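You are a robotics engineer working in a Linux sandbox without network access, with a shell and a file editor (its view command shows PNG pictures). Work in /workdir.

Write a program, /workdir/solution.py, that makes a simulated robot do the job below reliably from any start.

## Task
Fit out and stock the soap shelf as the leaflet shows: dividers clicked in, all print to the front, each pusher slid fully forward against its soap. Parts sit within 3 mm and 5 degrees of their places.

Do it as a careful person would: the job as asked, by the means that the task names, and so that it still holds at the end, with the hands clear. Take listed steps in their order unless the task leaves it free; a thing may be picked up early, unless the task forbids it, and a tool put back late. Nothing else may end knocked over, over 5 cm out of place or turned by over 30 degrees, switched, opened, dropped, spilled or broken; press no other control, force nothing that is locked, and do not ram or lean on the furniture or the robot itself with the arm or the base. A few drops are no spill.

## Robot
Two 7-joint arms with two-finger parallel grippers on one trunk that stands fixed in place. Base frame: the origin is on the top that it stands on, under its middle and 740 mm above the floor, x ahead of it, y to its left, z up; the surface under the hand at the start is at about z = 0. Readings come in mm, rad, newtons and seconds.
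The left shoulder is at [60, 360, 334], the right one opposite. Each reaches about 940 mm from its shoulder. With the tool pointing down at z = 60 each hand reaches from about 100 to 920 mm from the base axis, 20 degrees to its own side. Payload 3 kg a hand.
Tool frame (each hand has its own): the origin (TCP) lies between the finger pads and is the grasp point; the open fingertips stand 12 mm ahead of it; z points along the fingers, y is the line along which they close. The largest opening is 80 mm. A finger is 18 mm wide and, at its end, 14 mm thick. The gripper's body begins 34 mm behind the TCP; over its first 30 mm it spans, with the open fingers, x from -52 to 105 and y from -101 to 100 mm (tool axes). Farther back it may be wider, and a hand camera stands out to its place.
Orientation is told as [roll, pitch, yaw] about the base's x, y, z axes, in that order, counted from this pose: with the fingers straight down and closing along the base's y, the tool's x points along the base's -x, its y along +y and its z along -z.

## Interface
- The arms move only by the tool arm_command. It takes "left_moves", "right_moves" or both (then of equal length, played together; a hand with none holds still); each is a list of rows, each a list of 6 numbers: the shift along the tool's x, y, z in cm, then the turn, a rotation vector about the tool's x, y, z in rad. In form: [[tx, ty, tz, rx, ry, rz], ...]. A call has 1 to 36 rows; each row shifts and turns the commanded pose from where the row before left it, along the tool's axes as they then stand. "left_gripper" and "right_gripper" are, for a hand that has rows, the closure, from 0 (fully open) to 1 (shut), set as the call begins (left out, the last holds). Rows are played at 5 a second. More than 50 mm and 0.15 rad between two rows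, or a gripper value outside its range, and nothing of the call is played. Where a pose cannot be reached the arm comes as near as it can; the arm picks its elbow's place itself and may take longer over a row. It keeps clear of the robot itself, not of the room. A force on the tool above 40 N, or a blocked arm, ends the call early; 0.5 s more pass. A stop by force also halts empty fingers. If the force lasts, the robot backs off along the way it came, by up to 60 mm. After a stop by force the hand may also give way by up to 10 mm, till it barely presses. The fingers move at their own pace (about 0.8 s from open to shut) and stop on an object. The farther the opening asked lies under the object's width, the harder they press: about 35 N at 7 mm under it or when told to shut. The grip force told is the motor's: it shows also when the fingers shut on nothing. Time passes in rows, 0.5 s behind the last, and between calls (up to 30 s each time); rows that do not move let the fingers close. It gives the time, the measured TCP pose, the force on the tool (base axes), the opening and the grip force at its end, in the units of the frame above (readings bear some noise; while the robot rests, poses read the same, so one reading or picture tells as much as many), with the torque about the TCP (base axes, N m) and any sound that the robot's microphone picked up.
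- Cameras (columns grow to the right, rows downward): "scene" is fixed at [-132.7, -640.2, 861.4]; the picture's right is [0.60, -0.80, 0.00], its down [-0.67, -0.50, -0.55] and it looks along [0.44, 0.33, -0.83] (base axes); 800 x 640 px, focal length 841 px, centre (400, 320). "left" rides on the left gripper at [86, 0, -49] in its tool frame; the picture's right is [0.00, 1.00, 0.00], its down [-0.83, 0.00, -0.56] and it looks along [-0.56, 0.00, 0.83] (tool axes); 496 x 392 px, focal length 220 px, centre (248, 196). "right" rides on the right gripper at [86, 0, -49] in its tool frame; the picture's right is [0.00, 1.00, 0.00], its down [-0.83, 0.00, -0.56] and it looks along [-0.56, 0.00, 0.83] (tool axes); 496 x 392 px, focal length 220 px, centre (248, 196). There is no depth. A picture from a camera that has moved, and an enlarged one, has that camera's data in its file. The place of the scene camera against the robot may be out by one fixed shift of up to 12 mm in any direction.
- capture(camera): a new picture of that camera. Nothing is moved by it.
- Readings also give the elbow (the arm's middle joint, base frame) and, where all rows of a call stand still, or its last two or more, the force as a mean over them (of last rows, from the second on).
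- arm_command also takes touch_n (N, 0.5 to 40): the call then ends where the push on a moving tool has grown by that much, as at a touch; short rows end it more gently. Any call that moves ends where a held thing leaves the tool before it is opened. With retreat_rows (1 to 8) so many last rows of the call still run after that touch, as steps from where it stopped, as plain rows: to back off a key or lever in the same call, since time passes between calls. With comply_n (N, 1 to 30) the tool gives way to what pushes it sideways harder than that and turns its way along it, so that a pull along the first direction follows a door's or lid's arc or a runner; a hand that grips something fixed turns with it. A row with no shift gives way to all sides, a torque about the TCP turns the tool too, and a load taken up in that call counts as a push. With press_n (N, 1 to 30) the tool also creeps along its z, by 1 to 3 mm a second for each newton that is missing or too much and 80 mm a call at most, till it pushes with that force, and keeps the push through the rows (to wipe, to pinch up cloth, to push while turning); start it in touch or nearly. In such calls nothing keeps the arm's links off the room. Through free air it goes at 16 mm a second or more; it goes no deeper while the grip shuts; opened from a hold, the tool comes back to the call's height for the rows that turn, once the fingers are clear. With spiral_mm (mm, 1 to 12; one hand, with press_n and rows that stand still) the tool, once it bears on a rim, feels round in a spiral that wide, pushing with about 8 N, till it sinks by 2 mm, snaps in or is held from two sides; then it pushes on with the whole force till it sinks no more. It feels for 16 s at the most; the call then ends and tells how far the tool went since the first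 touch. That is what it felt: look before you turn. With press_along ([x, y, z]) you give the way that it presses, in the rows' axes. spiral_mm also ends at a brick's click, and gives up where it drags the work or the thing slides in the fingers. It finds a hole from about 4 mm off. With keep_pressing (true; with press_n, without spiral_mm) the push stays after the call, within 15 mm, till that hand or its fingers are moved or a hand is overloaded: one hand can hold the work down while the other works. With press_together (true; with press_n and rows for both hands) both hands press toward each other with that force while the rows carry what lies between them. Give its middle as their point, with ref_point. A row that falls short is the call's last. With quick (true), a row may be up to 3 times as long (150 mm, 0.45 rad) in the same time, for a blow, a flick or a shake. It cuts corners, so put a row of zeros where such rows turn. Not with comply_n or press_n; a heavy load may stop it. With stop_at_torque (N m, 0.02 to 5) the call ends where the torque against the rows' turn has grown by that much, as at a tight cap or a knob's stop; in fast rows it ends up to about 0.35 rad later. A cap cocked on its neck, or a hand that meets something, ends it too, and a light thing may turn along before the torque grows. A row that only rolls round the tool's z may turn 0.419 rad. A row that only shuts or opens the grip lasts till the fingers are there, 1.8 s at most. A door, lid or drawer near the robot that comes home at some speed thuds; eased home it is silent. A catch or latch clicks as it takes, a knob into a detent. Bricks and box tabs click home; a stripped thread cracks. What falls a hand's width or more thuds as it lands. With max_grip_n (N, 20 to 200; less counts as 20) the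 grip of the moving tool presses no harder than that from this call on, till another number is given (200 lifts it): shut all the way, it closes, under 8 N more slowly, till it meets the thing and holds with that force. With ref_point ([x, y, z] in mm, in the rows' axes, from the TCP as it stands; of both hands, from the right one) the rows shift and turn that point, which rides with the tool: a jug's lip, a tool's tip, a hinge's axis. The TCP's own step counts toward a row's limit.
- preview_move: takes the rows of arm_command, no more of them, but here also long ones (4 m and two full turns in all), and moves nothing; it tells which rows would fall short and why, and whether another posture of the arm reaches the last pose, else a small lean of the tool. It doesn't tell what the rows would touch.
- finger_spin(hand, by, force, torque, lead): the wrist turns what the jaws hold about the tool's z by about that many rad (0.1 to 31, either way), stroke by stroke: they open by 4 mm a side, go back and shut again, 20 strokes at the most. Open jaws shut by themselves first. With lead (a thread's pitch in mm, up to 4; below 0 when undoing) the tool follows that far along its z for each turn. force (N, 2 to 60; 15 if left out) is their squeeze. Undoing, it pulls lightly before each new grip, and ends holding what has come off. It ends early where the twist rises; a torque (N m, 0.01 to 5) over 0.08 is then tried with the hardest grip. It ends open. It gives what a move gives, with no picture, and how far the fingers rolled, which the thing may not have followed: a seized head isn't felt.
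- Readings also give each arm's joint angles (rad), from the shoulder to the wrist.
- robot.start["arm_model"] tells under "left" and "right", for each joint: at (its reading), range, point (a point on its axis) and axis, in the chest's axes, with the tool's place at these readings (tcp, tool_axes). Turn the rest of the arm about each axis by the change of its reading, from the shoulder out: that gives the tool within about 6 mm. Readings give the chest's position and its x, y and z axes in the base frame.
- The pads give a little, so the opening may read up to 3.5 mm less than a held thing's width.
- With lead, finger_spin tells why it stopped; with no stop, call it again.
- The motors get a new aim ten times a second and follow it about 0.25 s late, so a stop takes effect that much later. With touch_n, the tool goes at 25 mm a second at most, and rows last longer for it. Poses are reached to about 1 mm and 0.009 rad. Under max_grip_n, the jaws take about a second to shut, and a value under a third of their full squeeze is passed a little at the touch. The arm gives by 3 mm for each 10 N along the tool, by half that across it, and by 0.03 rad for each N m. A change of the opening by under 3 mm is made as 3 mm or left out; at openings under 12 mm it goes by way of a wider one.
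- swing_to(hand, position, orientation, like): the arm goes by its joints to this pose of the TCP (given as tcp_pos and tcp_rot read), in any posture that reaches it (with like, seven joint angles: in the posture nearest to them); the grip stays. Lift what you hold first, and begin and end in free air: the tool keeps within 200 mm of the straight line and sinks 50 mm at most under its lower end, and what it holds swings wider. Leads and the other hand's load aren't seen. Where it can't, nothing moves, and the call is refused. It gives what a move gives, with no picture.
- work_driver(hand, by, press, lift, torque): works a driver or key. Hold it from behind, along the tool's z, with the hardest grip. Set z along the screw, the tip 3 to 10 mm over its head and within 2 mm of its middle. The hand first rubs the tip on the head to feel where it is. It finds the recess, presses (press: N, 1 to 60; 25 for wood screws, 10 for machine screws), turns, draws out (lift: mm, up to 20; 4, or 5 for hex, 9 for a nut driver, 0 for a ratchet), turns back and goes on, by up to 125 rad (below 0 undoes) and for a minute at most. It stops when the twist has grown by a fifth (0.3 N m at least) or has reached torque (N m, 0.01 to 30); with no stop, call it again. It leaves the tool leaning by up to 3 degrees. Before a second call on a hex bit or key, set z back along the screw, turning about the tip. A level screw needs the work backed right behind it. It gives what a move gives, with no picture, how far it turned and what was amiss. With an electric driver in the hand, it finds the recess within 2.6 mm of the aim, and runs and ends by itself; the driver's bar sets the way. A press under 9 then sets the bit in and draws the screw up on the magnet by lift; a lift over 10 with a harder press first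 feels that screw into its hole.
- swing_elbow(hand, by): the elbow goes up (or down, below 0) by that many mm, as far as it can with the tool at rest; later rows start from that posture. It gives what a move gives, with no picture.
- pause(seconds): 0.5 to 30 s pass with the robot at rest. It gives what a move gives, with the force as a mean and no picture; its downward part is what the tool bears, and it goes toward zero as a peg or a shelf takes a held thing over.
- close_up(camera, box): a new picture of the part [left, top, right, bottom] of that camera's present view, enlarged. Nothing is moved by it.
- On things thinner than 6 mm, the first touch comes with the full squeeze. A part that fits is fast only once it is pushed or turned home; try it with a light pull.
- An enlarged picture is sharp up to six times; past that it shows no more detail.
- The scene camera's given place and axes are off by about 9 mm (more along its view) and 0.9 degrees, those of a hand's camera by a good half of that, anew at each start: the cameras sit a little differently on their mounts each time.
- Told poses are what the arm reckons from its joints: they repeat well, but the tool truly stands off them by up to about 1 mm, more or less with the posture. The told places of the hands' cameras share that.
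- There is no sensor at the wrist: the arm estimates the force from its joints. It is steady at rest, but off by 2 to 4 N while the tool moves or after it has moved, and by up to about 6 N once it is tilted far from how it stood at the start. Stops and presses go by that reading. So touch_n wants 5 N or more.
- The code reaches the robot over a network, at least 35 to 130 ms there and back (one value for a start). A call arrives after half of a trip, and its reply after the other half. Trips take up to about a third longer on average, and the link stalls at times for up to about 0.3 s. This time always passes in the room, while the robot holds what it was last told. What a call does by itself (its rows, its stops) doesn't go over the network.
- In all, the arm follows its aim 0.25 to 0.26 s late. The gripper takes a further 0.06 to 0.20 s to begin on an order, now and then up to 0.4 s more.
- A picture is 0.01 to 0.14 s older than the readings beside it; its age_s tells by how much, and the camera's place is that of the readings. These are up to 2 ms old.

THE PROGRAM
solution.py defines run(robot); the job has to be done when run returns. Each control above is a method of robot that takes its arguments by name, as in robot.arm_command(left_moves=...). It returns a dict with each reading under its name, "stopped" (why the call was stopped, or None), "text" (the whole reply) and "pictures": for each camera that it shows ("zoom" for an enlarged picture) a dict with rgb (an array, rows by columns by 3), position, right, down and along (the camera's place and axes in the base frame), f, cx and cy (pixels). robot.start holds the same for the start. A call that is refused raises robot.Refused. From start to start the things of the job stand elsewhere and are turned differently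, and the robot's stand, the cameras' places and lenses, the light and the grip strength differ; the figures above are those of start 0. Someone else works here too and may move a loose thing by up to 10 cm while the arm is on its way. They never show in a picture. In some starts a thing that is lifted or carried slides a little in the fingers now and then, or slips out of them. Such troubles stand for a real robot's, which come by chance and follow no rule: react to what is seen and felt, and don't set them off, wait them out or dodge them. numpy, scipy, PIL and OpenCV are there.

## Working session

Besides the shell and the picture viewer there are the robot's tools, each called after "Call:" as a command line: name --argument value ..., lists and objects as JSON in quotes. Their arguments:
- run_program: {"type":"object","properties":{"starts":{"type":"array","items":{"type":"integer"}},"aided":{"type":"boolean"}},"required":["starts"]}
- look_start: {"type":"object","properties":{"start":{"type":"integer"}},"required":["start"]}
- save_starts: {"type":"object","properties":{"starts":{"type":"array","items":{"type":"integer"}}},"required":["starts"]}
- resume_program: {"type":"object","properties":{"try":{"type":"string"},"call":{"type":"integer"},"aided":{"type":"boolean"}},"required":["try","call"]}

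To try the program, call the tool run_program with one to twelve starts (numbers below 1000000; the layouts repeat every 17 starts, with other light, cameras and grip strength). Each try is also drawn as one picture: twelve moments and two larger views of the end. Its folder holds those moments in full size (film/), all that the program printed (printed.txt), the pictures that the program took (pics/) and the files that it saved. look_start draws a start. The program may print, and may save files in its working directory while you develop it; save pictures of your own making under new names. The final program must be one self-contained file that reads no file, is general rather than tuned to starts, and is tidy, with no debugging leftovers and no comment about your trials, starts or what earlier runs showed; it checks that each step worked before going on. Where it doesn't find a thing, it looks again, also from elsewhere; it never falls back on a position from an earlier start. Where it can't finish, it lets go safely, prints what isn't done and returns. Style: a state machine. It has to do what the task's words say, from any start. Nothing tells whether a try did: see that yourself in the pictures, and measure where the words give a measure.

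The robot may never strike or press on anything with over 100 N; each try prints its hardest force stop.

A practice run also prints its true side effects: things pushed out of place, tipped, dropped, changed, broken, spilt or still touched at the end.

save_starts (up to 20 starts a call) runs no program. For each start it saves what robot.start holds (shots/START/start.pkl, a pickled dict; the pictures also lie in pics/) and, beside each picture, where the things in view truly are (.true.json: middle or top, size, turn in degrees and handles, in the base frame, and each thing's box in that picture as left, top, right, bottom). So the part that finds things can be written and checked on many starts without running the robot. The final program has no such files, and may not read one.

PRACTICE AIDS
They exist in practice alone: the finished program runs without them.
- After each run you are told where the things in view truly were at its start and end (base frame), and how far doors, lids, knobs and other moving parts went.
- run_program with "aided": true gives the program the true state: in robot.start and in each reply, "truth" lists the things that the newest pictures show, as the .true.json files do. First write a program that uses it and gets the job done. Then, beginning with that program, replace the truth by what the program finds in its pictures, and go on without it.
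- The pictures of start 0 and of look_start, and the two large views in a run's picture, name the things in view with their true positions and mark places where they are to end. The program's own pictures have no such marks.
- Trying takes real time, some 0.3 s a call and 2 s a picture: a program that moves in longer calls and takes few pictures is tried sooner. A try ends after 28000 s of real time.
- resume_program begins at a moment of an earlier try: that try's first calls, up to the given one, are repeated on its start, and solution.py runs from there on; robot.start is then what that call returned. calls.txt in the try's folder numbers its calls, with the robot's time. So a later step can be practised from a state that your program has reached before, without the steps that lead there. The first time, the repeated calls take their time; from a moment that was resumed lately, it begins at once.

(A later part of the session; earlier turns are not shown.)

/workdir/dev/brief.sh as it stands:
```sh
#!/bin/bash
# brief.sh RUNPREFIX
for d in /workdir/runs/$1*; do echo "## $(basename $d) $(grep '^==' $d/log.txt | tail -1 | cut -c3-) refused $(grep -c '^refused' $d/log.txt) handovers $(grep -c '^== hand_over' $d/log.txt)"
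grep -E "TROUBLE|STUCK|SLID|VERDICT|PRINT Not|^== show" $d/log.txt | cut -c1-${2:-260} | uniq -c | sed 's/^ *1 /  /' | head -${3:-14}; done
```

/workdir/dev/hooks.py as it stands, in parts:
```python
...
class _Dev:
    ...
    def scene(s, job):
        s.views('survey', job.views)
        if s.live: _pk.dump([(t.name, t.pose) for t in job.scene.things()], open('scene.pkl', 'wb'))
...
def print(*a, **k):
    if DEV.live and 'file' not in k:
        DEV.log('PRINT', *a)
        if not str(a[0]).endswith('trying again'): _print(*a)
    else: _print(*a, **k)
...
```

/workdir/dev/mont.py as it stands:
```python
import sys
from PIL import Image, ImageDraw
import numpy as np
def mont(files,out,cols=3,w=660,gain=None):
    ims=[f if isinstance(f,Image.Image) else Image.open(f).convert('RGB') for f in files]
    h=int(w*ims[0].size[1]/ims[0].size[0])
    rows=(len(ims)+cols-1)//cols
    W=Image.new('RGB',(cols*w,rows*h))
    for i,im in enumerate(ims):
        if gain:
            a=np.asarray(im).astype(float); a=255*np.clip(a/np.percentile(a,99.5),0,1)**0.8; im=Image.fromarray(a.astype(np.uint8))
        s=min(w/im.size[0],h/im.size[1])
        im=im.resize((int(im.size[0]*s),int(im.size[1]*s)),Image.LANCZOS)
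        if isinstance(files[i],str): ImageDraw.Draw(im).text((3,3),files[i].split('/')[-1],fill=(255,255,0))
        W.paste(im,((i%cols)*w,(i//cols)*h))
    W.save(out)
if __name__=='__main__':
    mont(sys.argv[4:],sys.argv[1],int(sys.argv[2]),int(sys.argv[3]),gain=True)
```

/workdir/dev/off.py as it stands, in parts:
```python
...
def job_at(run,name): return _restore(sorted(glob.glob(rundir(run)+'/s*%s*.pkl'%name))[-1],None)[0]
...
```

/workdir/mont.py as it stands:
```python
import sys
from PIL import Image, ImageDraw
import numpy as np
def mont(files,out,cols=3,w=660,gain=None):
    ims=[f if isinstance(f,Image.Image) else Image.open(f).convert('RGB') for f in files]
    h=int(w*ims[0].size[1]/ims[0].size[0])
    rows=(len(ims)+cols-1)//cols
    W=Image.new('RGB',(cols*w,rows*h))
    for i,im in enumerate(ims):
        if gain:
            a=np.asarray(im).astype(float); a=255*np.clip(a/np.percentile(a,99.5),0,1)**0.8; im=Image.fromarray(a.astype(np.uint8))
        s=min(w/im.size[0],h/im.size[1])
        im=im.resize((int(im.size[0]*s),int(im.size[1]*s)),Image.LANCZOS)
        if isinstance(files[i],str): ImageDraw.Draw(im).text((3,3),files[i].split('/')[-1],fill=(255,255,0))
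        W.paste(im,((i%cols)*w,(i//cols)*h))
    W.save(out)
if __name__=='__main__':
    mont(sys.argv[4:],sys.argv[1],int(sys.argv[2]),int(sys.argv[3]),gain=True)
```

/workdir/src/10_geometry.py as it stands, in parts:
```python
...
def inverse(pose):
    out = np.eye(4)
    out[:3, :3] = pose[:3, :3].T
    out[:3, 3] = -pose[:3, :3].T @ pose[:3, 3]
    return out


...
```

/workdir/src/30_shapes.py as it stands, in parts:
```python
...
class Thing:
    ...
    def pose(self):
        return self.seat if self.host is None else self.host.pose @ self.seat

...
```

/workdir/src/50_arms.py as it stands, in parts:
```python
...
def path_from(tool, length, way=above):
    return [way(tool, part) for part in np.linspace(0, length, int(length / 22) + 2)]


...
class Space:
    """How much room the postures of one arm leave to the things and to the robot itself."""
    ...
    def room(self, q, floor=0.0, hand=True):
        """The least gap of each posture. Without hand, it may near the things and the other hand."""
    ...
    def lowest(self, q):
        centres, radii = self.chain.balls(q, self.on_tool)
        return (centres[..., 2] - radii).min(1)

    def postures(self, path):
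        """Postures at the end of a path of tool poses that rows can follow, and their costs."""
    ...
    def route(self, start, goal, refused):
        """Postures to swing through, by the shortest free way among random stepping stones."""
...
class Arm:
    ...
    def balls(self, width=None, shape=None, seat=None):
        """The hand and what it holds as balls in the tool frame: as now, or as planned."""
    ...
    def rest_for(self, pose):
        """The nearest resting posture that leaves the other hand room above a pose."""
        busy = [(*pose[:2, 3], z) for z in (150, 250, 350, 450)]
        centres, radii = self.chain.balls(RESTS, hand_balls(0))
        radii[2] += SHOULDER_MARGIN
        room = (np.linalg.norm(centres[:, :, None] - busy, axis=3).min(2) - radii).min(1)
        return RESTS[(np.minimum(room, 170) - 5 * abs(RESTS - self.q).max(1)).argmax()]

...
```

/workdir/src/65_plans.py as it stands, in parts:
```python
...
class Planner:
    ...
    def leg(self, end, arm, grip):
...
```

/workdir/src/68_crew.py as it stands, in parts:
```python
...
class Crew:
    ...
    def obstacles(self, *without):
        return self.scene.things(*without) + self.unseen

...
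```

```bash
cd /workdir; dev/brief.sh 043 200 16; grep -ac leant runs/043*/log.txt
```

```text
## 043_start100  report  call 888 t=1253 real=624 refused 13 handovers 0
  TROUBLE the right arm finds no way to its rest
  VERDICT ['divider ?']
## 043_start101  report  call 1106 t=1557 real=829 refused 13 handovers 0
     SLID
  VERDICT ['divider ?']
## 043_start102  report  call 977 t=1508 real=827 refused 12 handovers 4
  TROUBLE the rose ticket has slipped out of the right hand
  == show  call 660 t=972 real=475
  TROUBLE the rose ticket has slipped out of the right hand
  == show  call 757 t=1117 real=554
      3    SLID
  TROUBLE the ocean ticket has slipped out of the right hand
  TROUBLE no grip has served for the ocean ticket
  STUCK no grip serves for the ocean ticket
  PRINT Not done: ocean ticket, lemon ticket, sign
  VERDICT ['divider ?', 'ocean ticket ?', 'lemon ticket ?', 'sign ?']
## 043_start103  report  call 958 t=1342 real=724 refused 17 handovers 2
     SLID
  VERDICT ['divider ?', 'front stop [0.7 0.5 0. ] tilt 4 yaw 0']
## 043_start104  report  call 1312 t=1902 real=1060 refused 56 handovers 8
  TROUBLE the lemon soap has slipped out of the right hand
  TROUBLE the lemon soap has slipped out of the left hand
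     SLID
  TROUBLE the sign is not where it was
  VERDICT ['divider ?']
## 043_start105  report  call 966 t=1455 real=789 refused 16 handovers 2
      2    SLID
  VERDICT ['divider ?']
## 043_start106  report  call 2286 t=3411 real=1900 refused 148 handovers 21
  TROUBLE the lemon ticket has slipped out of the left hand
      4 TROUBLE the right arm was stopped on its way
     SLID
  PRINT Not done: ocean ticket (it leans)
  VERDICT ['divider ?', 'ocean ticket [ 0.1  0.2 -0.5] tilt 8 yaw -0']
## 043_start107  report  call 1211 t=1704 real=883 refused 3 handovers 0
  TROUBLE the lemon soap has slipped out of the right hand
  TROUBLE the ocean pusher is not fully forward
  PRINT Not done: sign (it leans)
  VERDICT ['divider ?', 'front stop [0.6 0.6 0. ] tilt 5 yaw 0']
runs/043_start100/log.txt:0
runs/043_start101/log.txt:0
runs/043_start102/log.txt:0
runs/043_start103/log.txt:0
runs/043_start104/log.txt:0
runs/043_start105/log.txt:0
runs/043_start106/log.txt:0
runs/043_start107/log.txt:0
```

```bash
cd /workdir && grep -anE "^==|TROUBLE|  plan|onward" runs/043_start106/log.txt | awk '{printf "%s | ", $0; if (NR%1==0) print ""}' | sed 's/real=[0-9]*//; s/ t=[0-9]*//' | cut -c1-170 | grep -avE "== (approach|grasp|hold|carry|insert|release|next_step|choose)" | head -120
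```

```text
1:== survey  call 0  | 
11:== calibrate  call 30  | 
31:== take_stock  call 84  | 
63:  plan divider [ 343. -365.] divider cost 3.3 [('left', 'Z/Y o10 l12 a0', 0, 121), ('left', 'Z/Y o10 l12 a0', 0, 113)] | 
99:  plan divider [ 327. -472.] divider cost 4.3 [('right', 'Z/Y o15 l12 a0', 0, 121), ('right', 'Z/Y o15 l12 a0', 0, 113)] | 
134:  plan divider [ 332. -435.] divider cost 4.2 [('right', 'Z/Y o10 l24 a0', 0, 121), ('right', 'Z/Y o10 l24 a0', 0, 113)] | 
172:  plan divider [ 338. -400.] divider cost 2.2 [('right', 'Z/y o21 l-24 a0', 0, 121), ('right', 'Z/y o21 l-24 a0', 0, 113)] | 
213:  plan front stop [ 352. -574.] front stop cost 3.9 [('right', 'Z/x o15 l12 a0', 0, 121), ('right', 'Z/x o15 l12 a0', 0, 113)] | 
252:  plan front stop [ 273. -567.] front stop cost 6.8 [('right', 'Z/x o10 l36 a0', 0, 121), ('right', 'Z/x o10 l36 a0', 0, 113)] | 
292:  plan front stop [ 313. -570.] front stop cost 12.2 [('right', 'Z/x o10 l36 a0', 0, 121), ('right', 'Z/x o10 l36 a0', 0, 113)] | 
337:  plan lemon soap [175. 105.] first lemon soap cost 2.4 [('left', 'Z/X o24 l12 a0', 0, 125), ('left', 'Z/X o24 l12 a0', 0, 109)] | 
373:  plan rose soap [ 449. -151.] first rose soap cost 0.8 [('left', 'Z/X o24 l0 a0', 0, 125), ('left', 'Z/X o24 l0 a0', 0, 109)] | 
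413:  plan ocean soap [411. 244.] first ocean soap cost 5.3 [('left', 'Z/x o24 l0 a0', 0, 125), ('left', 'Z/x o24 l0 a0', 0, 109)] | 
452:  plan lemon soap [283. 249.] second lemon soap cost 3.4 [('right', 'Z/x o17 l12 a0', 0, 125), ('right', 'Z/x o17 l12 a0', 0, 109)] | 
493:  plan ocean soap [198. 179.] second ocean soap cost 5.1 [('right', 'Z/X o17 l-12 a0', 0, 125), ('right', 'Z/X o17 l-12 a0', 0, 109)] | 
538:  plan rose soap [ 94. -20.] second rose soap cost 6.8 [('left', 'Z/X o17 l12 a-14', 0, 125), ('left', 'Z/X o17 l12 a-14', 0, 109)] | 
575:== push  call 558  | 
586:== push  call 570  | 
597:== push  call 581  | 
609:  plan rose ticket [ 194. -561.] rose ticket cost 8.1 [('right', 'Z/Y o9 l-10 a0', 0, 62), ('right', 'Z/Y o9 l-10 a0', 0, 113)] | 
652:  plan ocean ticket [ 156. -558.] ocean ticket cost 41.1 [('right', 'Z/y o9 l-26 a0', 0, 121), ('left', 'x/Z o13 l0 a0', 0, 0), ('right', 'X/y o13 l0 a9', 0, 0), ('le
676:  onward [('left', 'x/Z o13 l0 a0', 0, 0), ('right', 'X/y o13 l0 a9', 0, 0), ('left', 'Z/y o5 l0 a6', 6, 31)] | 
677:== hand_over  call 658  | 
691:  onward [('right', 'X/y o13 l0 a9', 0, 0), ('left', 'Z/y o5 l0 a6', 6, 31)] | 
692:== hand_over  call 683  | 
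707:  onward [('left', 'Z/y o5 l0 a6', 6, 31)] | 
708:== hand_over  call 706  | 
751:  plan lemon ticket [ 236. -564.] lemon ticket cost 19.2 [('right', 'Z/y o5 l0 a6', 0, 121), ('right', 'Z/y o5 l0 a6', 6, 31)] | 
770:  onward [('left', 'z/Y o13 l0 a0', 0, 0), ('right', 'Z/y o5 l5 a6', 7, 31)] | 
771:== hand_over  call 779  | 
786:  onward [('right', 'Z/y o5 l5 a6', 7, 31)] | 
787:== hand_over  call 804  | 
804:  onward [('left', 'z/Y o13 l0 a0', 0, 0), ('right', 'Z/Y o5 l-5 a-6', 7, 31)] | 
805:== hand_over  call 827  | 
818:  onward [('right', 'Z/Y o5 l-5 a-6', 7, 31)] | 
819:== hand_over  call 851  | 
837:  onward [('left', 'z/Y o13 l0 a0', 0, 0), ('right', 'Z/Y o5 l-10 a0', 6, 61)] | 
838:== hand_over  call 872  | 
851:  onward [('right', 'Z/Y o5 l-10 a0', 6, 61)] | 
852:== hand_over  call 895  | 
869:  onward [('left', 'z/Y o13 l0 a0', 0, 0), ('right', 'Z/y o5 l10 a0', 6, 31)] | 
870:== hand_over  call 915  | 
885:  onward [('right', 'Z/y o5 l10 a0', 6, 31)] | 
886:== hand_over  call 938  | 
906:  onward [('left', 'x/Y o13 l0 a9', 0, 0), ('right', 'X/Z o8 l0 a0', 0, 0), ('left', 'Z/Y o5 l-10 a6', 6, 113)] | 
907:== hand_over  call 971  | 
919:  onward [('right', 'X/Z o8 l0 a0', 0, 0), ('left', 'Z/Y o5 l-10 a6', 6, 113)] | 
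920:== hand_over  call 993  | 
935:  onward [('left', 'Z/Y o5 l-10 a6', 6, 113)] | 
936:== hand_over  call 1014  | 
951:TROUBLE the lemon ticket has slipped out of the left hand | 
953:== recover  call 1037  | 
957:== search  call 1039  | 
959:TROUBLE the right arm was stopped on its way | 
961:== recover  call 1040  | 
965:== search  call 1042  | 
967:TROUBLE the right arm was stopped on its way | 
969:== recover  call 1043  | 
973:== search  call 1045  | 
975:TROUBLE the right arm was stopped on its way | 
977:== recover  call 1046  | 
981:== search  call 1048  | 
983:TROUBLE the right arm was stopped on its way | 
985:== recover  call 1049  | 
989:== search  call 1051  | 
1016:  plan lemon ticket [ 91. -62.] lemon ticket cost 21.1 [('left', 'Z/Y o5 l26 a0', 0, 125), ('right', 'z/Y o13 l0 a0', 0, 0), ('left', 'Z/y o5 l0 a6', 6, 113)] | 
1033:  onward [('right', 'Z/y o5 l0 a6', 6, 31)] | 
1034:== hand_over  call 1110  | 
1057:  onward [('left', 'z/Y o13 l0 a0', 0, 0), ('right', 'Z/y o5 l5 a6', 7, 31)] | 
1058:== hand_over  call 1133  | 
1074:  onward [('right', 'Z/y o5 l5 a6', 7, 31)] | 
1075:== hand_over  call 1161  | 
1094:  onward [('left', 'z/Y o13 l0 a0', 0, 0), ('right', 'Z/Y o5 l-5 a-6', 7, 31)] | 
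1095:== hand_over  call 1184  | 
1108:  onward [('right', 'Z/Y o5 l-5 a-6', 7, 31)] | 
1109:== hand_over  call 1208  | 
1127:  onward [('left', 'z/Y o13 l0 a0', 0, 0), ('right', 'Z/Y o5 l-10 a0', 6, 61)] | 
1128:== hand_over  call 1229  | 
1144:  onward [('right', 'Z/Y o5 l-10 a0', 6, 61)] | 
1145:== hand_over  call 1253  | 
1182:  plan sign [422.  81.] sign cost 0.4 [('left', 'Z/X o21 l0 a0', 0, 121), ('left', 'Z/X o21 l0 a0', 0, 113)] | 
1219:== inspect  call 1338  | 
1248:== gauge  call 1357  | 
1267:== straighten  call 1378  | 
1308:== gauge  call 1446  | 
1325:== straighten  call 1463  | 
1357:== gauge  call 1516  | 
1375:== straighten  call 1530  | 
1420:== gauge  call 1620  | 
1438:== straighten  call 1634  | 
1486:== gauge  call 1729  | 
1503:== straighten  call 1742  | 
1550:== gauge  call 1835  | 
1567:== straighten  call 1852  | 
1599:== gauge  call 1913  | 
1625:== straighten  call 1936  | 
1662:== gauge  call 2002  | 
1686:== straighten  call 2027  | 
1738:== gauge  call 2114  | 
1764:== straighten  call 2139  | 
1774:== gauge  call 2152  | 
1792:== straighten  call 2167  | 
1802:== gauge  call 2179  | 
1821:== straighten  call 2191  | 
1830:== gauge  call 2202  | 
1849:== straighten  call 2214  | 
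1858:== gauge  call 2225  | 
1877:== straighten  call 2237  | 
1886:== gauge  call 2248  | 
1905:== straighten  call 2260  | 
1915:== gauge  call 2272  | 
1934:== straighten  call 2284  | 
1935:== finish  call 2284  | 
1936:== report  call 2286  | 
```

View /workdir/runs/043_start106/film.png

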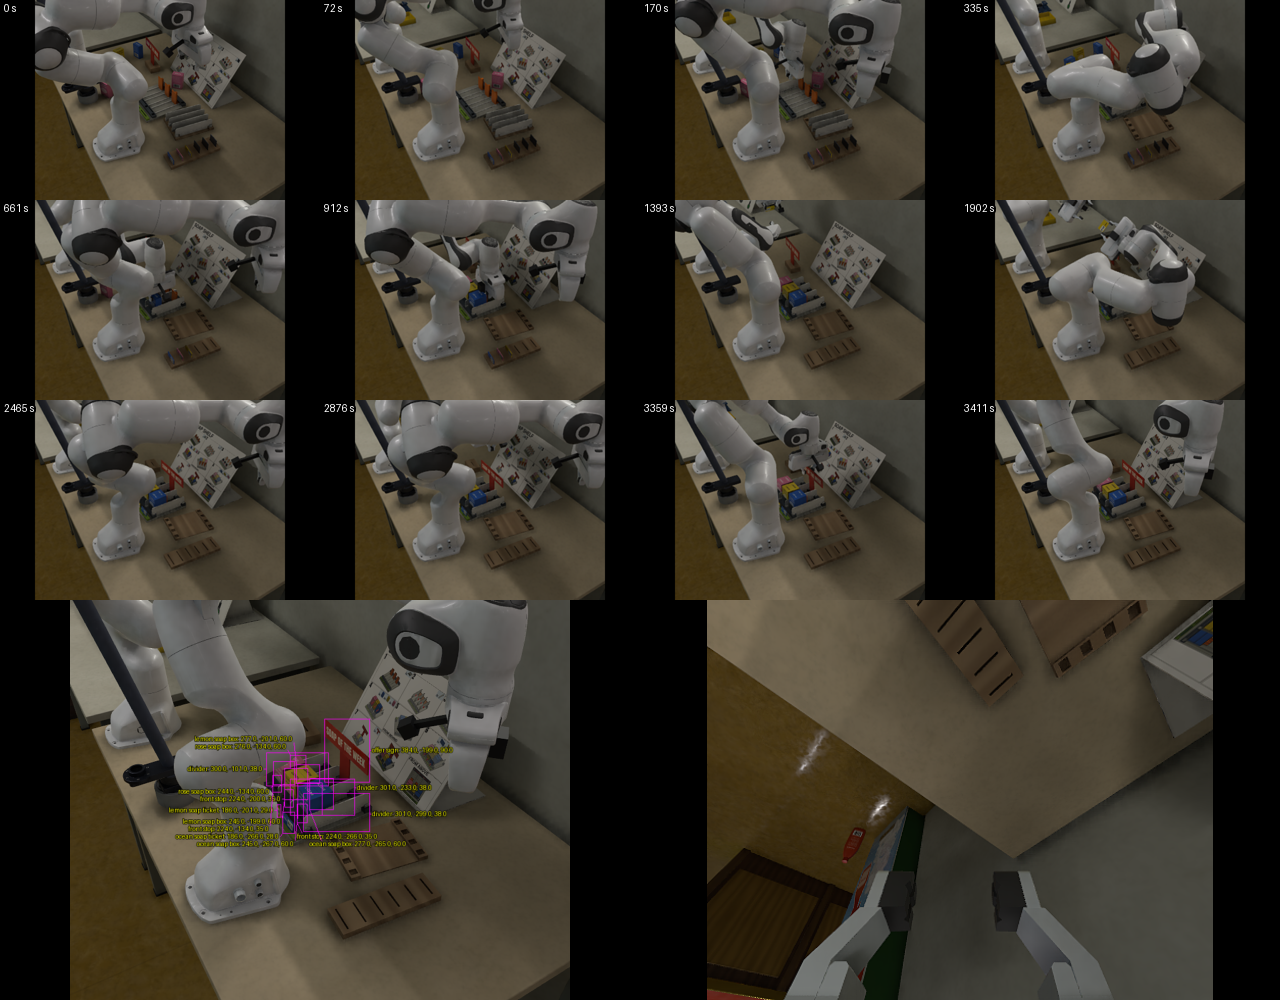

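```bash
cd /workdir && sed -n '751,770p;797,804p;945,990p' runs/043_start106/log.txt | cut -c1-290
```

```text
  plan lemon ticket [ 236. -564.] lemon ticket cost 19.2 [('right', 'Z/y o5 l0 a6', 0, 121), ('right', 'Z/y o5 l0 a6', 6, 31)]
== approach  call 760 t=1200 real=733
    swing r [ 335. -553.  220.] [ 0.86 -0.08 -1.46  2.38 -0.07  1.5   0.72] dq 0.06  
   fit 126 holder sup 0.96 n 164 d [-1.39 -1.3   0.23] [-0.  -0.   4.4]
== grasp  call 770 t=1228 real=741
    glide r [ 240.  -566.2   63. ] err [-0.9 -0.9  0. ] [-4.  1. -2.] F [-1. -1.  2.] w 68.1  
   fit 127 resting lemon ticket sup 0.55 n 164 d [ 0.56 -0.06  1.46] [14.5  0.4 24.6]
    glide r [ 240.6 -566.1   55.5] err [-0.2  0.3  0.3] [-4.  2. -3.] F [-0. -1.  2.] w 68.1  
    glide r [ 240.6 -566.1   45.5] err [-0.1  0.1  0.2] [ 5. -2.  6.] F [-3. -2.  2.] w 68.1 {'touch_n': 7} 
   closed 51.2 [-2.8 -1.5  2.5] [-0.1  -0.13 -0.24  0.01  0.   -0.01]
    glide r [ 240.5 -566.1   75.7] err [ 0.1 -0.1 -0.4] [0. 0. 0.] F [-1. -2.  1.] w 51.2  
    glide r [ 240.5 -566.2  166.7] err [0.3 0.5 0.5] [0. 0. 0.] F [-3. -2.  0.] w 51.2  
== hold  call 777 t=1239 real=746
   TRUE lemon ticket d [ 0.1  0.3 -1.5] tilt 0 believed 0.3 
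   fit 128 held lemon ticket sup 0.99 n 222 d [-0.36  0.24  0.84] [-12.2   2.9 -23. ]
== carry  call 778 t=1239 real=747
== hold  call 778 t=1239 real=752
   TRUE lemon ticket d [ 0.5  0.2 -2.3] tilt 0 believed 0.4 
   fit 129 held lemon ticket sup 0.99 n 219 d [ 0.06 -0.09  0.01] [ 1.8  1.5 -4.7]
  onward [('left', 'z/Y o13 l0 a0', 0, 0), ('right', 'Z/y o5 l5 a6', 7, 31)]
== hold  call 825 t=1330 real=825
   TRUE lemon ticket d [ 0.2 -0.8 -1.7] tilt 111 believed 110.2 
   fit 135 held lemon ticket sup 0.87 n 232 d [-0.4   0.2  -0.31] [-1.2  1.   2.3]
== carry  call 826 t=1330 real=826
== hold  call 826 t=1330 real=830
   TRUE lemon ticket d [ 0.6 -1.  -1.4] tilt 111 believed 110.2 
   fit 136 held lemon ticket sup 0.92 n 237 d [0.   0.04 0.01] [-0.8 -0.9  1.8]
  onward [('left', 'z/Y o13 l0 a0', 0, 0), ('right', 'Z/Y o5 l-5 a-6', 7, 31)]
   fit 164 offered lemon ticket sup 0.99 n 182 d [-2.32  0.94  4.18] [  0.1 -14.2 -21.1]
    glide l [241.3 133.8 424.9] err [-0.2  0.7  0.2] [-1. -3. -4.] F [-0. -0.  1.] w 68.1  
   fit 165 offered lemon ticket sup 0.96 n 201 d [ 0.14  0.26 -0.59] [6.1 0.7 8.4]
    glide l [262.1 142.5 383. ] err [ 0.5 -0.6 -0.2] [2. 1. 5.] F [-0.  0.  1.] w 68.1  
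    glide l [267.8 145.  371.6] err [0.3 0.5 0.5] [1. 2. 4.] F [-1. -2.  1.] w 68.1 {'touch_n': 7} 
   closed 51.2 [-0.7 -2.1  1.2] [ 0.28 -0.18 -0.48  0.    0.    0.  ]
TROUBLE the lemon ticket has slipped out of the left hand
PRINT the lemon ticket has slipped out of the left hand; trying again
== recover  call 1037 t=1705 real=1112
    glide l [227.8 127.7 451. ] err [ 30.3  16.3 -66.8] [13. 12.  9.] F [ 4. -3. -2.] w 17.7  heard: thud | stops so far: 1, the hardest at 49 N | stopped in row 4 (left hand): the force on the tool passed its limit at 49 N (the readings are from after the stop) (hand on the other arm)
    glide r [346.2  82.  359.8] err [-62.1  51.6  -0.3] [-22. -15. -12.] F [ 7. -7. -1.] w 40.0  stops so far: 2, the hardest at 50 N | stopped in row 4 (left hand): the force on the tool passed its limit at 50 N (the readings are from after the stop) (hand on the other arm)
== next_step  call 1039 t=1710 real=1114
== search  call 1039 t=1710 real=1114
    swing r [487. -78. 374.] [ 1.96 -1.21 -1.4   2.27 -0.12  0.92 -0.21] dq 0.58 stopped (right hand): the force on the tool passed its limit at 40 N (the readings are from after the stop) (hand on the other arm); the commanded pose is now the measured one stops so far: 3, the hardest at 5
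TROUBLE the right arm was stopped on its way
PRINT the right arm was stopped on its way; trying again
== recover  call 1040 t=1711 real=1114
    glide l [226.1 115.5 466.1] err [ 30.8  15.5 -66.1] [18. 13. 14.] F [ 1.  1. -6.] w 17.7  stops so far: 4, the hardest at 50 N | stopped in row 4 (left hand): the force on the tool passed its limit at 49 N (the readings are from after the stop) (hand on the other arm)
    glide r [346.9  68.5 378.3] err [-62.3  50.5  -1.7] [-14.  -8.  -3.] F [-2. -1. -0.] w 40.6  stops so far: 5, the hardest at 50 N | stopped in row 4 (left hand): the force on the tool passed its limit at 50 N (the readings are from after the stop) (hand on the other arm)
== next_step  call 1042 t=1714 real=1116
== search  call 1042 t=1714 real=1116
    swing r [ 532. -221.  373.] [ 1.63 -1.09 -1.32  2.26 -0.27  1.06 -0.05] dq 0.84 stopped (left hand): the force on the tool passed its limit at 46 N (the readings are from after the stop) (hand on the other arm); the commanded pose is now the measured one stops so far: 6, the hardest at
TROUBLE the right arm was stopped on its way
PRINT the right arm was stopped on its way; trying again
== recover  call 1043 t=1715 real=1116
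    glide l [226.8 101.4 481.1] err [ 32.4  14.4 -66.2] [24. 19. 13.] F [ 2.  2. -5.] w 17.7  stops so far: 7, the hardest at 52 N | stopped in row 4 (left hand): the force on the tool passed its limit at 52 N (the readings are from after the stop) (hand on the other arm)
    glide r [351.3  51.1 397.4] err [-62.5  51.6  -5.6] [-19. -15.  -8.] F [-2.  0.  0.] w 40.3  stops so far: 8, the hardest at 52 N | stopped in row 4 (left hand): the force on the tool passed its limit at 45 N (the readings are from after the stop) (hand on the other arm)
== next_step  call 1045 t=1718 real=1118
== search  call 1045 t=1718 real=1118
    swing r [ 527. -227.  376.] [ 1.6  -1.06 -1.29  2.27 -0.27  1.07 -0.02] dq 0.82 stopped (right hand): the force on the tool passed its limit at 45 N (the readings are from after the stop) (hand on the other arm); the commanded pose is now the measured one stops so far: 9, the hardest a
TROUBLE the right arm was stopped on its way
PRINT the right arm was stopped on its way; trying again
== recover  call 1046 t=1719 real=1118
    glide l [226.5  88.2 494.9] err [ 32.2  14.5 -65.7] [17. 13. 15.] F [ 4.  2. -6.] w 17.7  stops so far: 10, the hardest at 52 N | stopped in row 4 (left hand): the force on the tool passed its limit at 48 N (the readings are from after the stop) (hand on the other arm)
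    glide r [351.3  36.7 416.7] err [-60.4  51.6  -9.9] [-13.  -9.  -2.] F [-4. -1.  2.] w 40.6  stops so far: 11, the hardest at 52 N | stopped in row 3 (right hand): the force on the tool passed its limit at 49 N (the readings are from after the stop) (hand on the other arm)
== next_step  call 1048 t=1721 real=1119
== search  call 1048 t=1721 real=1119
    swing r [ 523. -232.  379.] [ 1.57 -1.04 -1.27  2.28 -0.27  1.08 -0.  ] dq 0.79 stopped (right hand): the force on the tool passed its limit at 40 N (the readings are from after the stop) (hand on the other arm); the commanded pose is now the measured one stops so far: 12, the hardest 
TROUBLE the right arm was stopped on its way
PRINT the right arm was stopped on its way; trying again
== recover  call 1049 t=1722 real=1120
    glide l [226.3  76.2 508.3] err [ 33.8  13.3 -65.3] [15. 15.  7.] F [ 4. -5. -0.] w 17.7  stops so far: 13, the hardest at 52 N | stopped in row 4 (left hand): the force on the tool passed its limit at 49 N (the readings are from after the stop) (hand on the other arm)
    glide r [352.9  21.9 433.4] err [-58.7  51.6 -13.7] [-18. -13.  -1.] F [-0. -1. -0.] w 40.0  stops so far: 14, the hardest at 52 N | stopped in row 3 (left hand): the force on the tool passed its limit at 49 N (the readings are from after the stop) (hand on the other arm)
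== next_step  call 1051 t=1725 real=1121
== search  call 1051 t=1725 real=1121
    swing r [ 428. -667.  371.] [ 0.75 -0.8  -1.16  2.17 -0.73  1.42  0.4 ] dq 0.06  stops so far: 14, the hardest at 52 N
```

```bash
cd /workdir && sed -n '1248,1325p' runs/043_start106/log.txt | cut -c1-230; sed -n '1738,1935p' runs/043_start106/log.txt | grep -aE "LEAN (ocean|lemon)|nudged|straighten" | cut -c1-160
```

```text
== gauge  call 1357 t=2247 real=1437
    swing l [590. 207. 342.] [ 0.16  0.03  0.27  2.03 -0.53  1.19 -1.9 ] dq 0.23  stops so far: 14, the hardest at 52 N
   fit 225 shelf sup 0.88 n 221 d [-0.77  0.08 -0.02] [-0.  -0.  -1.1]
   fit 226 lean sign sup 0.78 n 429 d [ 0.01 -0.02  0.03] [ -0.  -43.4   0.1]
   LEAN sign -9.6 mm true 2
    swing r [ 428. -667.  371.] [ 0.75 -0.8  -1.16  2.17 -0.73  1.42  0.4 ] dq 0.06  stops so far: 14, the hardest at 52 N
   fit 227 shelf sup 0.89 n 522 d [-0.17 -0.01 -0.15] [ 0.3 -2.5 -0.2]
   fit 228 lean front stop sup 0.82 n 190 d [0.02 1.1  0.13] [-0.7 20.2  0.9]
   LEAN front stop 0.7 mm true 0
   fit 229 lean front stop sup 0.70 n 160 d [0.04 0.33 0.08] [ 1.  27.   1.1]
   LEAN front stop 1.0 mm true 0
   fit 230 lean front stop sup 0.75 n 144 d [0.1  0.84 0.16] [-1.  21.6  1.6]
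   LEAN front stop 0.8 mm true 0
   fit 231 lean ocean ticket sup 0.85 n 144 d [0.07 0.47 0.11] [ -0.3 176.1  -2.6]
   LEAN ocean ticket 4.1 mm true 8
   fit 232 lean rose ticket sup 0.89 n 191 d [0.31 1.01 0.24] [-0.5  2.8  5.1]
   LEAN rose ticket 0.3 mm true 0
   fit 233 lean lemon ticket sup 0.79 n 186 d [-0.36 -0.03  0.02] [  -0.6 -170.     0. ]
   LEAN lemon ticket -4.3 mm true 8
== straighten  call 1378 t=2272 real=1448
    swing l [ 253. -216.  163.] [ 1.35  0.33 -0.1   2.18  0.07  0.41 -2.18] dq 0.06  stops so far: 14, the hardest at 52 N
    swing l [ 200. -254.  127.] [ 1.9   0.53 -0.53  2.13 -0.02  0.25 -1.69] dq 0.08  stops so far: 14, the hardest at 52 N
   preview left hand would fall short: row 3, 4, 5 (row 3: the arm would meet the robot's body; short by 16.0 mm and 0.0 rad; no clear posture reaches the last pose from here; it does with the tool turned by [0.
   preview left hand would fall short: row 3, 4, 5 (row 3: the arm would meet the robot's body; short by 16.0 mm and 0.0 rad; no clear posture reaches the last pose from here; it does with the tool turned by [0.
   preview left hand would fall short: row 3, 4, 5 (row 3: the arm would meet the robot's body; short by 16.0 mm and 0.0 rad; no clear posture reaches the last pose from here; it does with the tool turned by [0.
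   preview left hand would fall short: row 3, 4, 5 (row 3: the arm would meet the robot's body; short by 17.0 mm and 0.0 rad; no clear posture reaches the last pose from here; it does with the tool turned by [0.
    swing l [604.  85. 347.] [ 0.52  0.03  0.03  2.1  -0.66  0.75 -0.52] dq 0.06  stops so far: 14, the hardest at 52 N
refused it found no way there; n r [ 0.01 -0.64  0.48  2.68 -1.97  0.19  0.39] [-0.41 -0.61  1.35  2.92 -2.64 -0.44  0.47] other [-0.29 -0.65 -0.53  2.47 -0.33  1.28  0.3 ] room 6 gap 346 [9, 2]
    swing r [ 356. -229.  238.] [-0.27 -0.71  0.67  2.86 -2.43 -0.2   0.48] dq 0.08  stops so far: 14, the hardest at 52 N
refused it found no way there; n r [-0.28 -0.72  0.65  2.88 -2.37 -0.2   0.4 ] [-0.41 -0.61  1.35  2.92 -2.64 -0.44  0.47] other [-0.29 -0.65 -0.53  2.47 -0.33  1.28  0.3 ] room 6 gap 346 [9, 2]
    swing r [ 334. -127.  227.] [-0.36 -0.66  1.08  2.65 -2.52 -0.31  0.62] dq 0.08  stops so far: 14, the hardest at 52 N
refused it found no way there; n r [-0.37 -0.69  1.08  2.66 -2.45 -0.32  0.55] [-0.41 -0.61  1.35  2.92 -2.64 -0.44  0.47] other [-0.29 -0.65 -0.53  2.47 -0.33  1.28  0.3 ] room 6 gap 346 [9, 2]
    swing r [344. -22. 263.] [ 1.   -0.17 -0.36  2.51 -2.35 -0.22  0.72] dq 0.08  stops so far: 14, the hardest at 52 N
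    swing r [385. -31. 194.] [ 1.69  0.08 -1.08  2.43 -2.3  -0.16  0.8 ] dq 0.12  stops so far: 14, the hardest at 52 N
    swing r [451. -27. 267.] [ 2.38  0.34 -1.8   2.35 -2.25 -0.11  0.89] dq 0.11  stops so far: 14, the hardest at 52 N
refused it found no way there; n r [ 2.4   0.34 -1.82  2.37 -2.15 -0.11  0.78] [ 2.74  0.59 -1.78  2.91 -2.68 -0.43  0.52] other [-0.29 -0.65 -0.53  2.47 -0.33  1.28  0.3 ] room 6 gap 342 [13, 2]
    swing r [ 267. -156.  151.] [ 2.74  0.77 -1.68  2.73 -2.61 -0.32  0.83] dq 0.08  stops so far: 14, the hardest at 52 N
refused it found no way there; n r [ 2.75  0.79 -1.7   2.74 -2.54 -0.33  0.75] [ 2.74  0.59 -1.78  2.91 -2.68 -0.43  0.52] other [-0.29 -0.65 -0.53  2.47 -0.33  1.28  0.3 ] room 6 gap 342 [13, 2]
refused it found no way there; n r [ 2.75  0.79 -1.7   2.74 -2.54 -0.33  0.75] [ 2.7   0.74 -1.83  2.96 -2.41 -0.5   0.17] other [-0.29 -0.65 -0.53  2.47 -0.33  1.28  0.3 ] room 6 gap 344 [9, 2]
refused it found no way there; n r [ 2.69  0.95 -1.76  2.67 -2.36 -0.49  0.24] [ 2.7   0.74 -1.83  2.96 -2.41 -0.5   0.17] other [-0.29 -0.65 -0.53  2.47 -0.33  1.28  0.3 ] room 6 gap 344 [9, 2]
    swing r [ 296. -140.  168.] [ 2.7   0.84 -1.74  2.7  -2.46 -0.32 -0.05] dq 0.05  stops so far: 14, the hardest at 52 N
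    swing r [331.  60. 218.] [ 2.41  0.47 -1.5   2.29 -2.43 -0.2   0.27] dq 0.14  stops so far: 14, the hardest at 52 N
refused it found no way there; n r [ 0.43 -0.52  0.54  2.74 -2.46 -0.45  0.24] [-0.44 -0.77  1.3   2.97 -2.38 -0.51  0.13] other [-0.29 -0.65 -0.53  2.47 -0.33  1.28  0.3 ] room 6 gap 343 [9, 2]
refused it found no way there; n r [-0.08 -0.73  0.85  2.9  -2.43 -0.27  0.14] [-0.44 -0.77  1.3   2.97 -2.38 -0.51  0.13] other [-0.29 -0.65 -0.53  2.47 -0.33  1.28  0.3 ] room 6 gap 343 [9, 2]
    swing r [ 249. -124.  165.] [-0.14 -0.86  1.31  2.84 -2.35 -0.22  0.25] dq 0.08  stops so far: 14, the hardest at 52 N
refused it found no way there; n r [-0.14 -0.88  1.29  2.85 -2.28 -0.22  0.17] [-0.44 -0.77  1.3   2.97 -2.38 -0.51  0.13] other [-0.29 -0.65 -0.53  2.47 -0.33  1.28  0.3 ] room 6 gap 343 [9, 2]
    swing r [ 334. -188.  163.] [-0.46 -0.74  1.22  2.87 -2.16 -0.07  0.33] dq 0.07  stops so far: 14, the hardest at 52 N
refused it found no way there; n r [-0.44 -0.73  1.19  2.89 -2.11 -0.05  0.26] [-0.44 -0.77  1.3   2.97 -2.38 -0.51  0.13] other [-0.29 -0.65 -0.53  2.47 -0.33  1.28  0.3 ] room 6 gap 343 [9, 2]
    swing r [322.   7. 231.] [-0.47 -0.8   1.38  2.46 -2.24 -0.28  0.05] dq 0.10  stops so far: 14, the hardest at 52 N
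refused it found no way there; n r [-0.47 -0.82  1.37  2.47 -2.15 -0.29 -0.05] [-0.44 -0.77  1.3   2.97 -2.38 -0.51  0.13] other [-0.29 -0.65 -0.53  2.47 -0.33  1.28  0.3 ] room 6 gap 343 [9, 2]
    swing r [382. -35. 298.] [-0.51 -0.83  1.24  2.4  -2.48 -0.3   0.02] dq 0.06  stops so far: 14, the hardest at 52 N
refused it found no way there; n r [-0.55 -0.7   1.33  2.72 -2.53 -0.45  0.  ] [-0.44 -0.77  1.3   2.97 -2.38 -0.51  0.13] other [-0.29 -0.65 -0.53  2.47 -0.33  1.28  0.3 ] room 6 gap 343 [9, 2]
    swing r [ 428. -667.  371.] [ 0.75 -0.8  -1.16  2.17 -0.73  1.42  0.4 ] dq 0.06  stops so far: 14, the hardest at 52 N
    swing l [429.  57. 235.] [ 0.85 -0.13 -0.16  2.55 -0.21  0.57  1.09] dq 0.05  stops so far: 14, the hardest at 52 N
    glide l [ 166.3 -196.3   62.7] err [ 0.6  0.9 -0.1] [-1.  1. -3.] F [-0. -0.  3.] w 0.0  stops so far: 14, the hardest at 52 N
    glide l [ 166.3 -196.3   50.7] err [-0.3 -0.9  0.5] [-1. -0.  5.] F [-1.  0.  2.] w 0.0 {'touch_n': 7} stops so far: 14, the hardest at 52 N
    glide l [ 173.9 -196.4   50.7] err [ 0.3  0.8 -0.7] [-1.  0. -4.] F [-0.  0.  0.] w 0.0 {'touch_n': 7} stops so far: 14, the hardest at 52 N
   nudged lemon ticket -1.0 [ 174.2 -195.6   50. ] [ 0.02  3.02 -0.38]
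    glide l [ 168.7 -196.3   50.7] err [ 0.2 -0.6  0.3] [ 2. -1.  5.] F [-0.  0.  0.] w 0.0  stops so far: 14, the hardest at 52 N
    glide l [ 168.9 -196.9  121. ] err [ 0.   0.  -0.5] [0. 0. 0.] F [-0.  0. -1.] w 0.0  stops so far: 14, the hardest at 52 N
== gauge  call 1446 t=2364 real=1480
   fit 234 shelf sup 0.84 n 219 d [-0.32 -0.06  0.35] [ 0.  -0.3  0.6]
   fit 235 lean sign sup 0.78 n 428 d [0.24 0.37 0.04] [ -0.  -44.   -0.6]
   LEAN sign -9.6 mm true 2
   fit 236 shelf sup 0.84 n 522 d [ 0.57  0.08 -0.18] [ 0.2 -2.3  0.1]
   fit 237 lean front stop sup 0.84 n 185 d [-0.02  1.11  0.16] [-0.7 15.4  2.2]
   LEAN front stop 0.5 mm true 0
   fit 238 lean front stop sup 0.82 n 165 d [-0.01  0.83  0.04] [-1.4 20.4 -0.5]
   LEAN front stop 0.7 mm true 0
   fit 239 lean front stop sup 0.83 n 144 d [0.01 0.92 0.2 ] [-0.4 19.5  0.7]
   LEAN front stop 0.7 mm true 0
   fit 240 lean ocean ticket sup 0.79 n 149 d [-0.02  0.49  0.12] [ -0.3 172.2  -2.6]
   LEAN ocean ticket 3.9 mm true 8
   fit 241 lean rose ticket sup 1.00 n 194 d [0.13 1.05 0.2 ] [-0.6  3.3  7.1]
   LEAN rose ticket -0.0 mm true 0
   fit 242 lean lemon ticket sup 0.85 n 189 d [ 0.2  -0.04  0.01] [-0.1 67.1  2. ]
   LEAN lemon ticket 2.1 mm true 3
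== straighten  call 1463 t=2378 real=1488
   LEAN ocean ticket 4.1 mm true 8
   LEAN lemon ticket 1.9 mm true 3
== straighten  call 2139 t=3207 real=1812
   LEAN ocean ticket 3.9 mm true 8
   LEAN lemon ticket 1.7 mm true 3
== straighten  call 2167 t=3250 real=1830
   LEAN ocean ticket 3.8 mm true 8
   LEAN lemon ticket 1.6 mm true 3
== straighten  call 2191 t=3282 real=1844
   LEAN ocean ticket 3.8 mm true 8
   LEAN lemon ticket 1.7 mm true 3
== straighten  call 2214 t=3314 real=1856
   LEAN ocean ticket 3.8 mm true 8
   LEAN lemon ticket 1.6 mm true 2
== straighten  call 2237 t=3344 real=1870
   LEAN ocean ticket 3.6 mm true 8
   LEAN lemon ticket 1.4 mm true 2
== straighten  call 2260 t=3375 real=1883
   LEAN ocean ticket 3.8 mm true 8
   LEAN lemon ticket 1.6 mm true 2
== straighten  call 2284 t=3406 real=1898
```

```bash
cd /workdir && cat runs/04[0-3]*/log.txt | grep -a "preview" | sed 's/[0-9][0-9.]*/N/g; s/\(N, \)*N (/N (/' | sort | uniq -c | sort -rn | head; sed -n 1,118p src/20_chain.py
```

```text
     26    preview left hand would fall short: row N (row N: the arm would meet the robot's body; short by N mm and N rad; no clear posture reaches the last pose from here; it does with the tool turned by [-N
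     10    preview left hand would fall short: row N (row N: the arm would meet the robot's body; short by N mm and N rad; no clear posture reaches the last pose from here; it does with the tool turned by [N
      5    preview right hand would fall short: row N (row N: the arm would meet the robot's body; short by N mm and N rad; another posture of the arm reaches the last pose)
      2    preview right hand would fall short: row N (row N: the arm would meet the robot's body; short by N mm and N rad; no clear posture reaches the last pose from here; it does with the tool turned by [-N, 
      2    preview left hand would fall short: row N (row N: the arm would meet the robot's body; short by N mm and N rad; another posture of the arm reaches the last pose)

# -------------------------------------------------------------------------------- kinematics

def angle_about(axis, a, b):
    return np.arctan2(np.cross(a, b) @ axis, (a * b).sum(-1) - (a @ axis) * (b @ axis))


def two_turns(outer, inner, a, b, branch):
    """Angles about two crossing axes that carry the vectors a to b; NaN where there are none."""
    c = outer @ inner
    p, q = b @ outer, a @ inner
    u, v = (p - c * q) / (1 - c * c), (q - c * p) / (1 - c * c)
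    w2 = ((a * a).sum(-1) - u * u - v * v - 2 * u * v * c) / (1 - c * c)
    w = branch * np.sqrt(np.where(w2 >= 0, w2, np.nan))
    middle = u[:, None] * outer + v[:, None] * inner + w[:, None] * np.cross(outer, inner)
    return angle_about(outer, middle, b), angle_about(inner, a, middle)


class Chain:
    """One arm's joints, and its links as a set of balls. Works on many postures at once."""

    def __init__(self, start, side):
        model = start['arm_model'][side]
        chest = np.array(start['chest axes'], float).T
        origin = np.array(start['chest position'], float)
        self.at = np.array(model['at'])
        self.low, self.high = np.array(model['range']).T
        self.point = np.array(model['point']) @ chest.T + origin
        self.axis = unit(np.array(model['axis']) @ chest.T)
        self.tool = np.eye(4)
        self.tool[:3, :3] = orthonormal(chest @ np.array(model['tool_axes']).T)
        self.tool[:3, 3] = chest @ model['tcp'] + origin
        self.shoulder = self.point[1]
        s, e, w, f = self.point[[1, 3, 4, 6]]
        a = self.axis * np.sign(self.axis[0] @ Z)      # the left arm is the right one's mirror image
        balls = [(0, s - 72 * a[1], 58), (0, s - 40 * a[1] - 75 * Z, 58),
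                 (1, s + 72 * a[1], 58), (1, s + 40 * a[1] + 75 * a[2], 58),
                 (1, s + 160 * a[2], 58), (2, s + 240 * a[2], 60),
                 (2, e + 55 * a[3], 62), (3, e - 55 * a[3], 62), (3, w - 300 * a[4], 60),
                 (4, w - 230 * a[4], 56), (4, w - 160 * a[4] + 55 * a[5], 48),
                 (4, w - 85 * a[4] + 85 * a[5], 42), (4, w + 80 * a[5], 52), (4, w, 52),
                 (5, f - 140 * a[6], 50), (5, f - 90 * a[6], 47), (6, f - 38 * a[6], 47)]
        self.ball_link = np.array([b[0] for b in balls])
        self.ball_centre = np.array([b[1] for b in balls])
        self.ball_radius = np.array([b[2] for b in balls], float)

    def links(self, q):
        """How each link has moved since the model's posture: rotations and shifts."""
        rot, shift = np.tile(np.eye(3), (len(q), 1, 1)), np.zeros((len(q), 3))
        rots, shifts = [], []
        for j in range(7):
            joint = turn(self.axis[j], q[:, j] - self.at[j])
            shift = shift + times(rot, self.point[j] - joint @ self.point[j])
            rot = rot @ joint
            rots.append(rot)
            shifts.append(shift)
        return np.stack(rots, 1), np.stack(shifts, 1)

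    def tool_pose(self, q):
        rot, shift = self.links(q[None])
        pose = np.eye(4)
        pose[:3, :3], pose[:3, 3] = rot[0, 6], shift[0, 6]
        return pose @ self.tool

    def balls(self, q, on_tool):
        """Centres and radii of the arm's balls, followed by those given in the tool frame."""
        rot, shift = self.links(q)
        link = np.r_[self.ball_link, np.full(len(on_tool), 6)]
        centre = np.r_[self.ball_centre, apply(self.tool, on_tool[:, :3])]
        return times(rot[:, link], centre) + shift[:, link], np.r_[self.ball_radius, on_tool[:, 3]]

    def solve(self, pose, count=120):
        """All postures that reach a pose, for so many angles of the last joint."""
        s, e, w, k = self.point[1], self.point[3], self.point[4], self.axis
        last = np.linspace(self.low[6], self.high[6], count) - self.at[6]
        moved = pose @ inverse(self.tool)
        undo = turn(k[6], -last)
        rot = moved[:3, :3] @ undo
        shift = apply(moved, self.point[6] - undo @ self.point[6])
        fore, upper = w - e, s - e
        cos = fore @ fore + upper @ upper - ((rot @ w + shift - s) ** 2).sum(1)
        cos /= 2 * np.linalg.norm(fore) * np.linalg.norm(upper)
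        t4 = angle_about(k[3], fore, upper) - np.arccos(np.where(abs(cos) <= 1, cos, np.nan))
        elbow = turn(k[3], t4)
        found = []
        for wrist, shoulder in itertools.product((1, -1), repeat=2):
            t5, t6 = two_turns(k[4], k[5], times(rot.swapaxes(1, 2), s - shift) - w,
                               times(elbow.swapaxes(1, 2), upper) - fore, wrist)
            arm = rot @ (elbow @ turn(k[4], t5) @ turn(k[5], t6)).swapaxes(1, 2)
            t1, t2 = two_turns(k[0], k[1], np.tile(k[2], (count, 1)), arm @ k[2], shoulder)
            rest = (turn(k[0], t1) @ turn(k[1], t2)).swapaxes(1, 2) @ arm
            t3 = angle_about(k[2], k[3], rest @ k[3])
            found.append(np.column_stack([t1, t2, t3, t4, t5, t6, last]) + self.at)
        q = np.concatenate(found)
        q = q[np.isfinite(q).all(1)]
        middle = (self.low + self.high) / 2
        q = (q - middle + np.pi) % (2 * np.pi) - np.pi + middle
        return q[self.slack(q).min(1) > 0]

    def slack(self, q):
        return np.minimum(q - self.low, self.high - q)

    def follow(self, q, pose):
        """The postures that rows lead to from q, by the least motion, and which of them arrive."""
        for _ in range(6):
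            rot, shift = self.links(q)
            tip = rot[:, 6] @ self.tool[:3, 3] + shift[:, 6]
            off = pose[:3, :3] @ (rot[:, 6] @ self.tool[:3, :3]).swapaxes(1, 2)
            error = np.c_[(pose[:3, 3] - tip) / 1000, (off - off.swapaxes(1, 2))[:, (2, 0, 1), (1, 2, 0)] / 2]
            if abs(error).max() < 2e-4:
                break
            axes = times(rot, self.axis)
            levers = tip[:, None] - times(rot, self.point) - shift
            jac = np.concatenate([np.cross(axes, levers) / 1000, axes], 2)
            square = jac.swapaxes(1, 2) @ jac + 1e-5 * np.eye(6)
            q = q + (jac @ np.linalg.solve(square, error[..., None]))[..., 0]
        return q, abs(error).max(1) < 1e-3
```

```bash
cd /workdir/dev && cat > t60.py <<'EOF'
from off import *
job=job_at('043_start106','0778_carry')
arm,part=job.busy,job.part
goal=job.scene.shelf.pose@job.place.seat
path=path_from(goal@inverse(part.seat),job.leg.lift)
print(arm.q,arm.other.q,arm.other.rest_for(goal))
things=job.obstacles()
sp=Space(arm,things,arm.balls())
q,c=sp.postures(path); print(q,c)
print(sp.room(q), sp.lowest(q))
sp2=Space(arm, job.obstacles(part), arm.balls(job.leg.grip.wide, part.shape, inverse(job.leg.grip.tool)), arm.other.rest_for(goal))
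print(sp2.postures(path_from(goal@job.leg.grip.tool,job.leg.lift)))
for g in q[:3]:
    t=time.time(); print(sp.route(arm.q,g,[]),time.time()-t)
EOF
python3 t60.py
```

```text
[ 1.26  1.45 -1.78  2.98  1.35  1.49  1.47] [-0.84 -0.65 -0.02  2.47 -0.01  1.3   0.01] [-0.87 -0.65  0.    2.47  0.    1.3   0.  ]
[[-1.58 -0.12  2.32  2.81 -2.75 -0.25  0.34]
 [-1.62 -0.12  2.36  2.81 -2.78 -0.25  0.37]
 [-1.66 -0.11  2.41  2.81 -2.81 -0.25  0.41]
 [-1.7  -0.11  2.46  2.8  -2.83 -0.25  0.44]
 [ 1.56  0.12 -0.83  2.81 -2.75 -0.25  0.34]
 [ 1.52  0.12 -0.78  2.81 -2.78 -0.25  0.37]
 [ 1.48  0.11 -0.73  2.81 -2.81 -0.25  0.41]
 [ 1.44  0.11 -0.68  2.8  -2.83 -0.25  0.44]
 [ 0.22  0.12  0.78  2.8   2.81 -0.25  1.29]
 [ 0.18  0.12  0.83  2.81  2.79 -0.25  1.33]
 [ 0.14  0.13  0.87  2.81  2.76 -0.25  1.36]] [6.92 7.14 7.34 7.52 6.62 6.83 7.   7.16 7.2  7.   6.77]
[12.55 12.55 12.55 12.55 12.55 12.55 12.55 12.55 12.54 12.55 12.55] [42.   42.   41.99 41.99 42.   42.   41.99 41.99 41.99 41.99 42.  ]
(array([[-1.44, -0.15,  2.16,  2.81, -2.67, -0.27,  0.27],
       [-1.48, -0.14,  2.21,  2.81, -2.7 , -0.27,  0.31],
       [-1.52, -0.14,  2.25,  2.8 , -2.73, -0.27,  0.34],
       [-1.56, -0.13,  2.3 ,  2.8 , -2.76, -0.27,  0.38],
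       [-1.59, -0.13,  2.35,  2.8 , -2.79, -0.27,  0.41],
       [-1.63, -0.13,  2.39,  2.8 , -2.81, -0.27,  0.45],
       [ 1.7 ,  0.15, -0.98,  2.81, -2.67, -0.27,  0.27],
       [ 1.66,  0.14, -0.94,  2.81, -2.7 , -0.27,  0.31],
       [ 1.62,  0.14, -0.89,  2.8 , -2.73, -0.27,  0.34],
       [ 1.59,  0.13, -0.84,  2.8 , -2.76, -0.27,  0.38],
       [ 1.55,  0.13, -0.79,  2.8 , -2.79, -0.27,  0.41],
       [ 1.51,  0.13, -0.75,  2.8 , -2.81, -0.27,  0.45],
       [ 0.27,  0.12,  0.73,  2.79,  2.82, -0.27,  1.31],
       [ 0.23,  0.13,  0.78,  2.8 ,  2.8 , -0.27,  1.34],
       [ 0.19,  0.13,  0.83,  2.8 ,  2.77, -0.27,  1.37],
       [ 0.15,  0.14,  0.87,  2.8 ,  2.74, -0.27,  1.41],
       [ 0.12,  0.14,  0.92,  2.81,  2.71, -0.27,  1.45],
       [ 0.08,  0.15,  0.96,  2.81,  2.69, -0.27,  1.48]]), array([5.69, 6.02, 6.31, 6.58, 6.83, 7.05, 5.46, 5.76, 6.04, 6.29, 6.52, 6.73, 6.8 , 6.6 , 6.38, 6.14, 5.87, 5.58]))
None 1.701913833618164
None 1.7119691371917725
None 1.634188175201416
```

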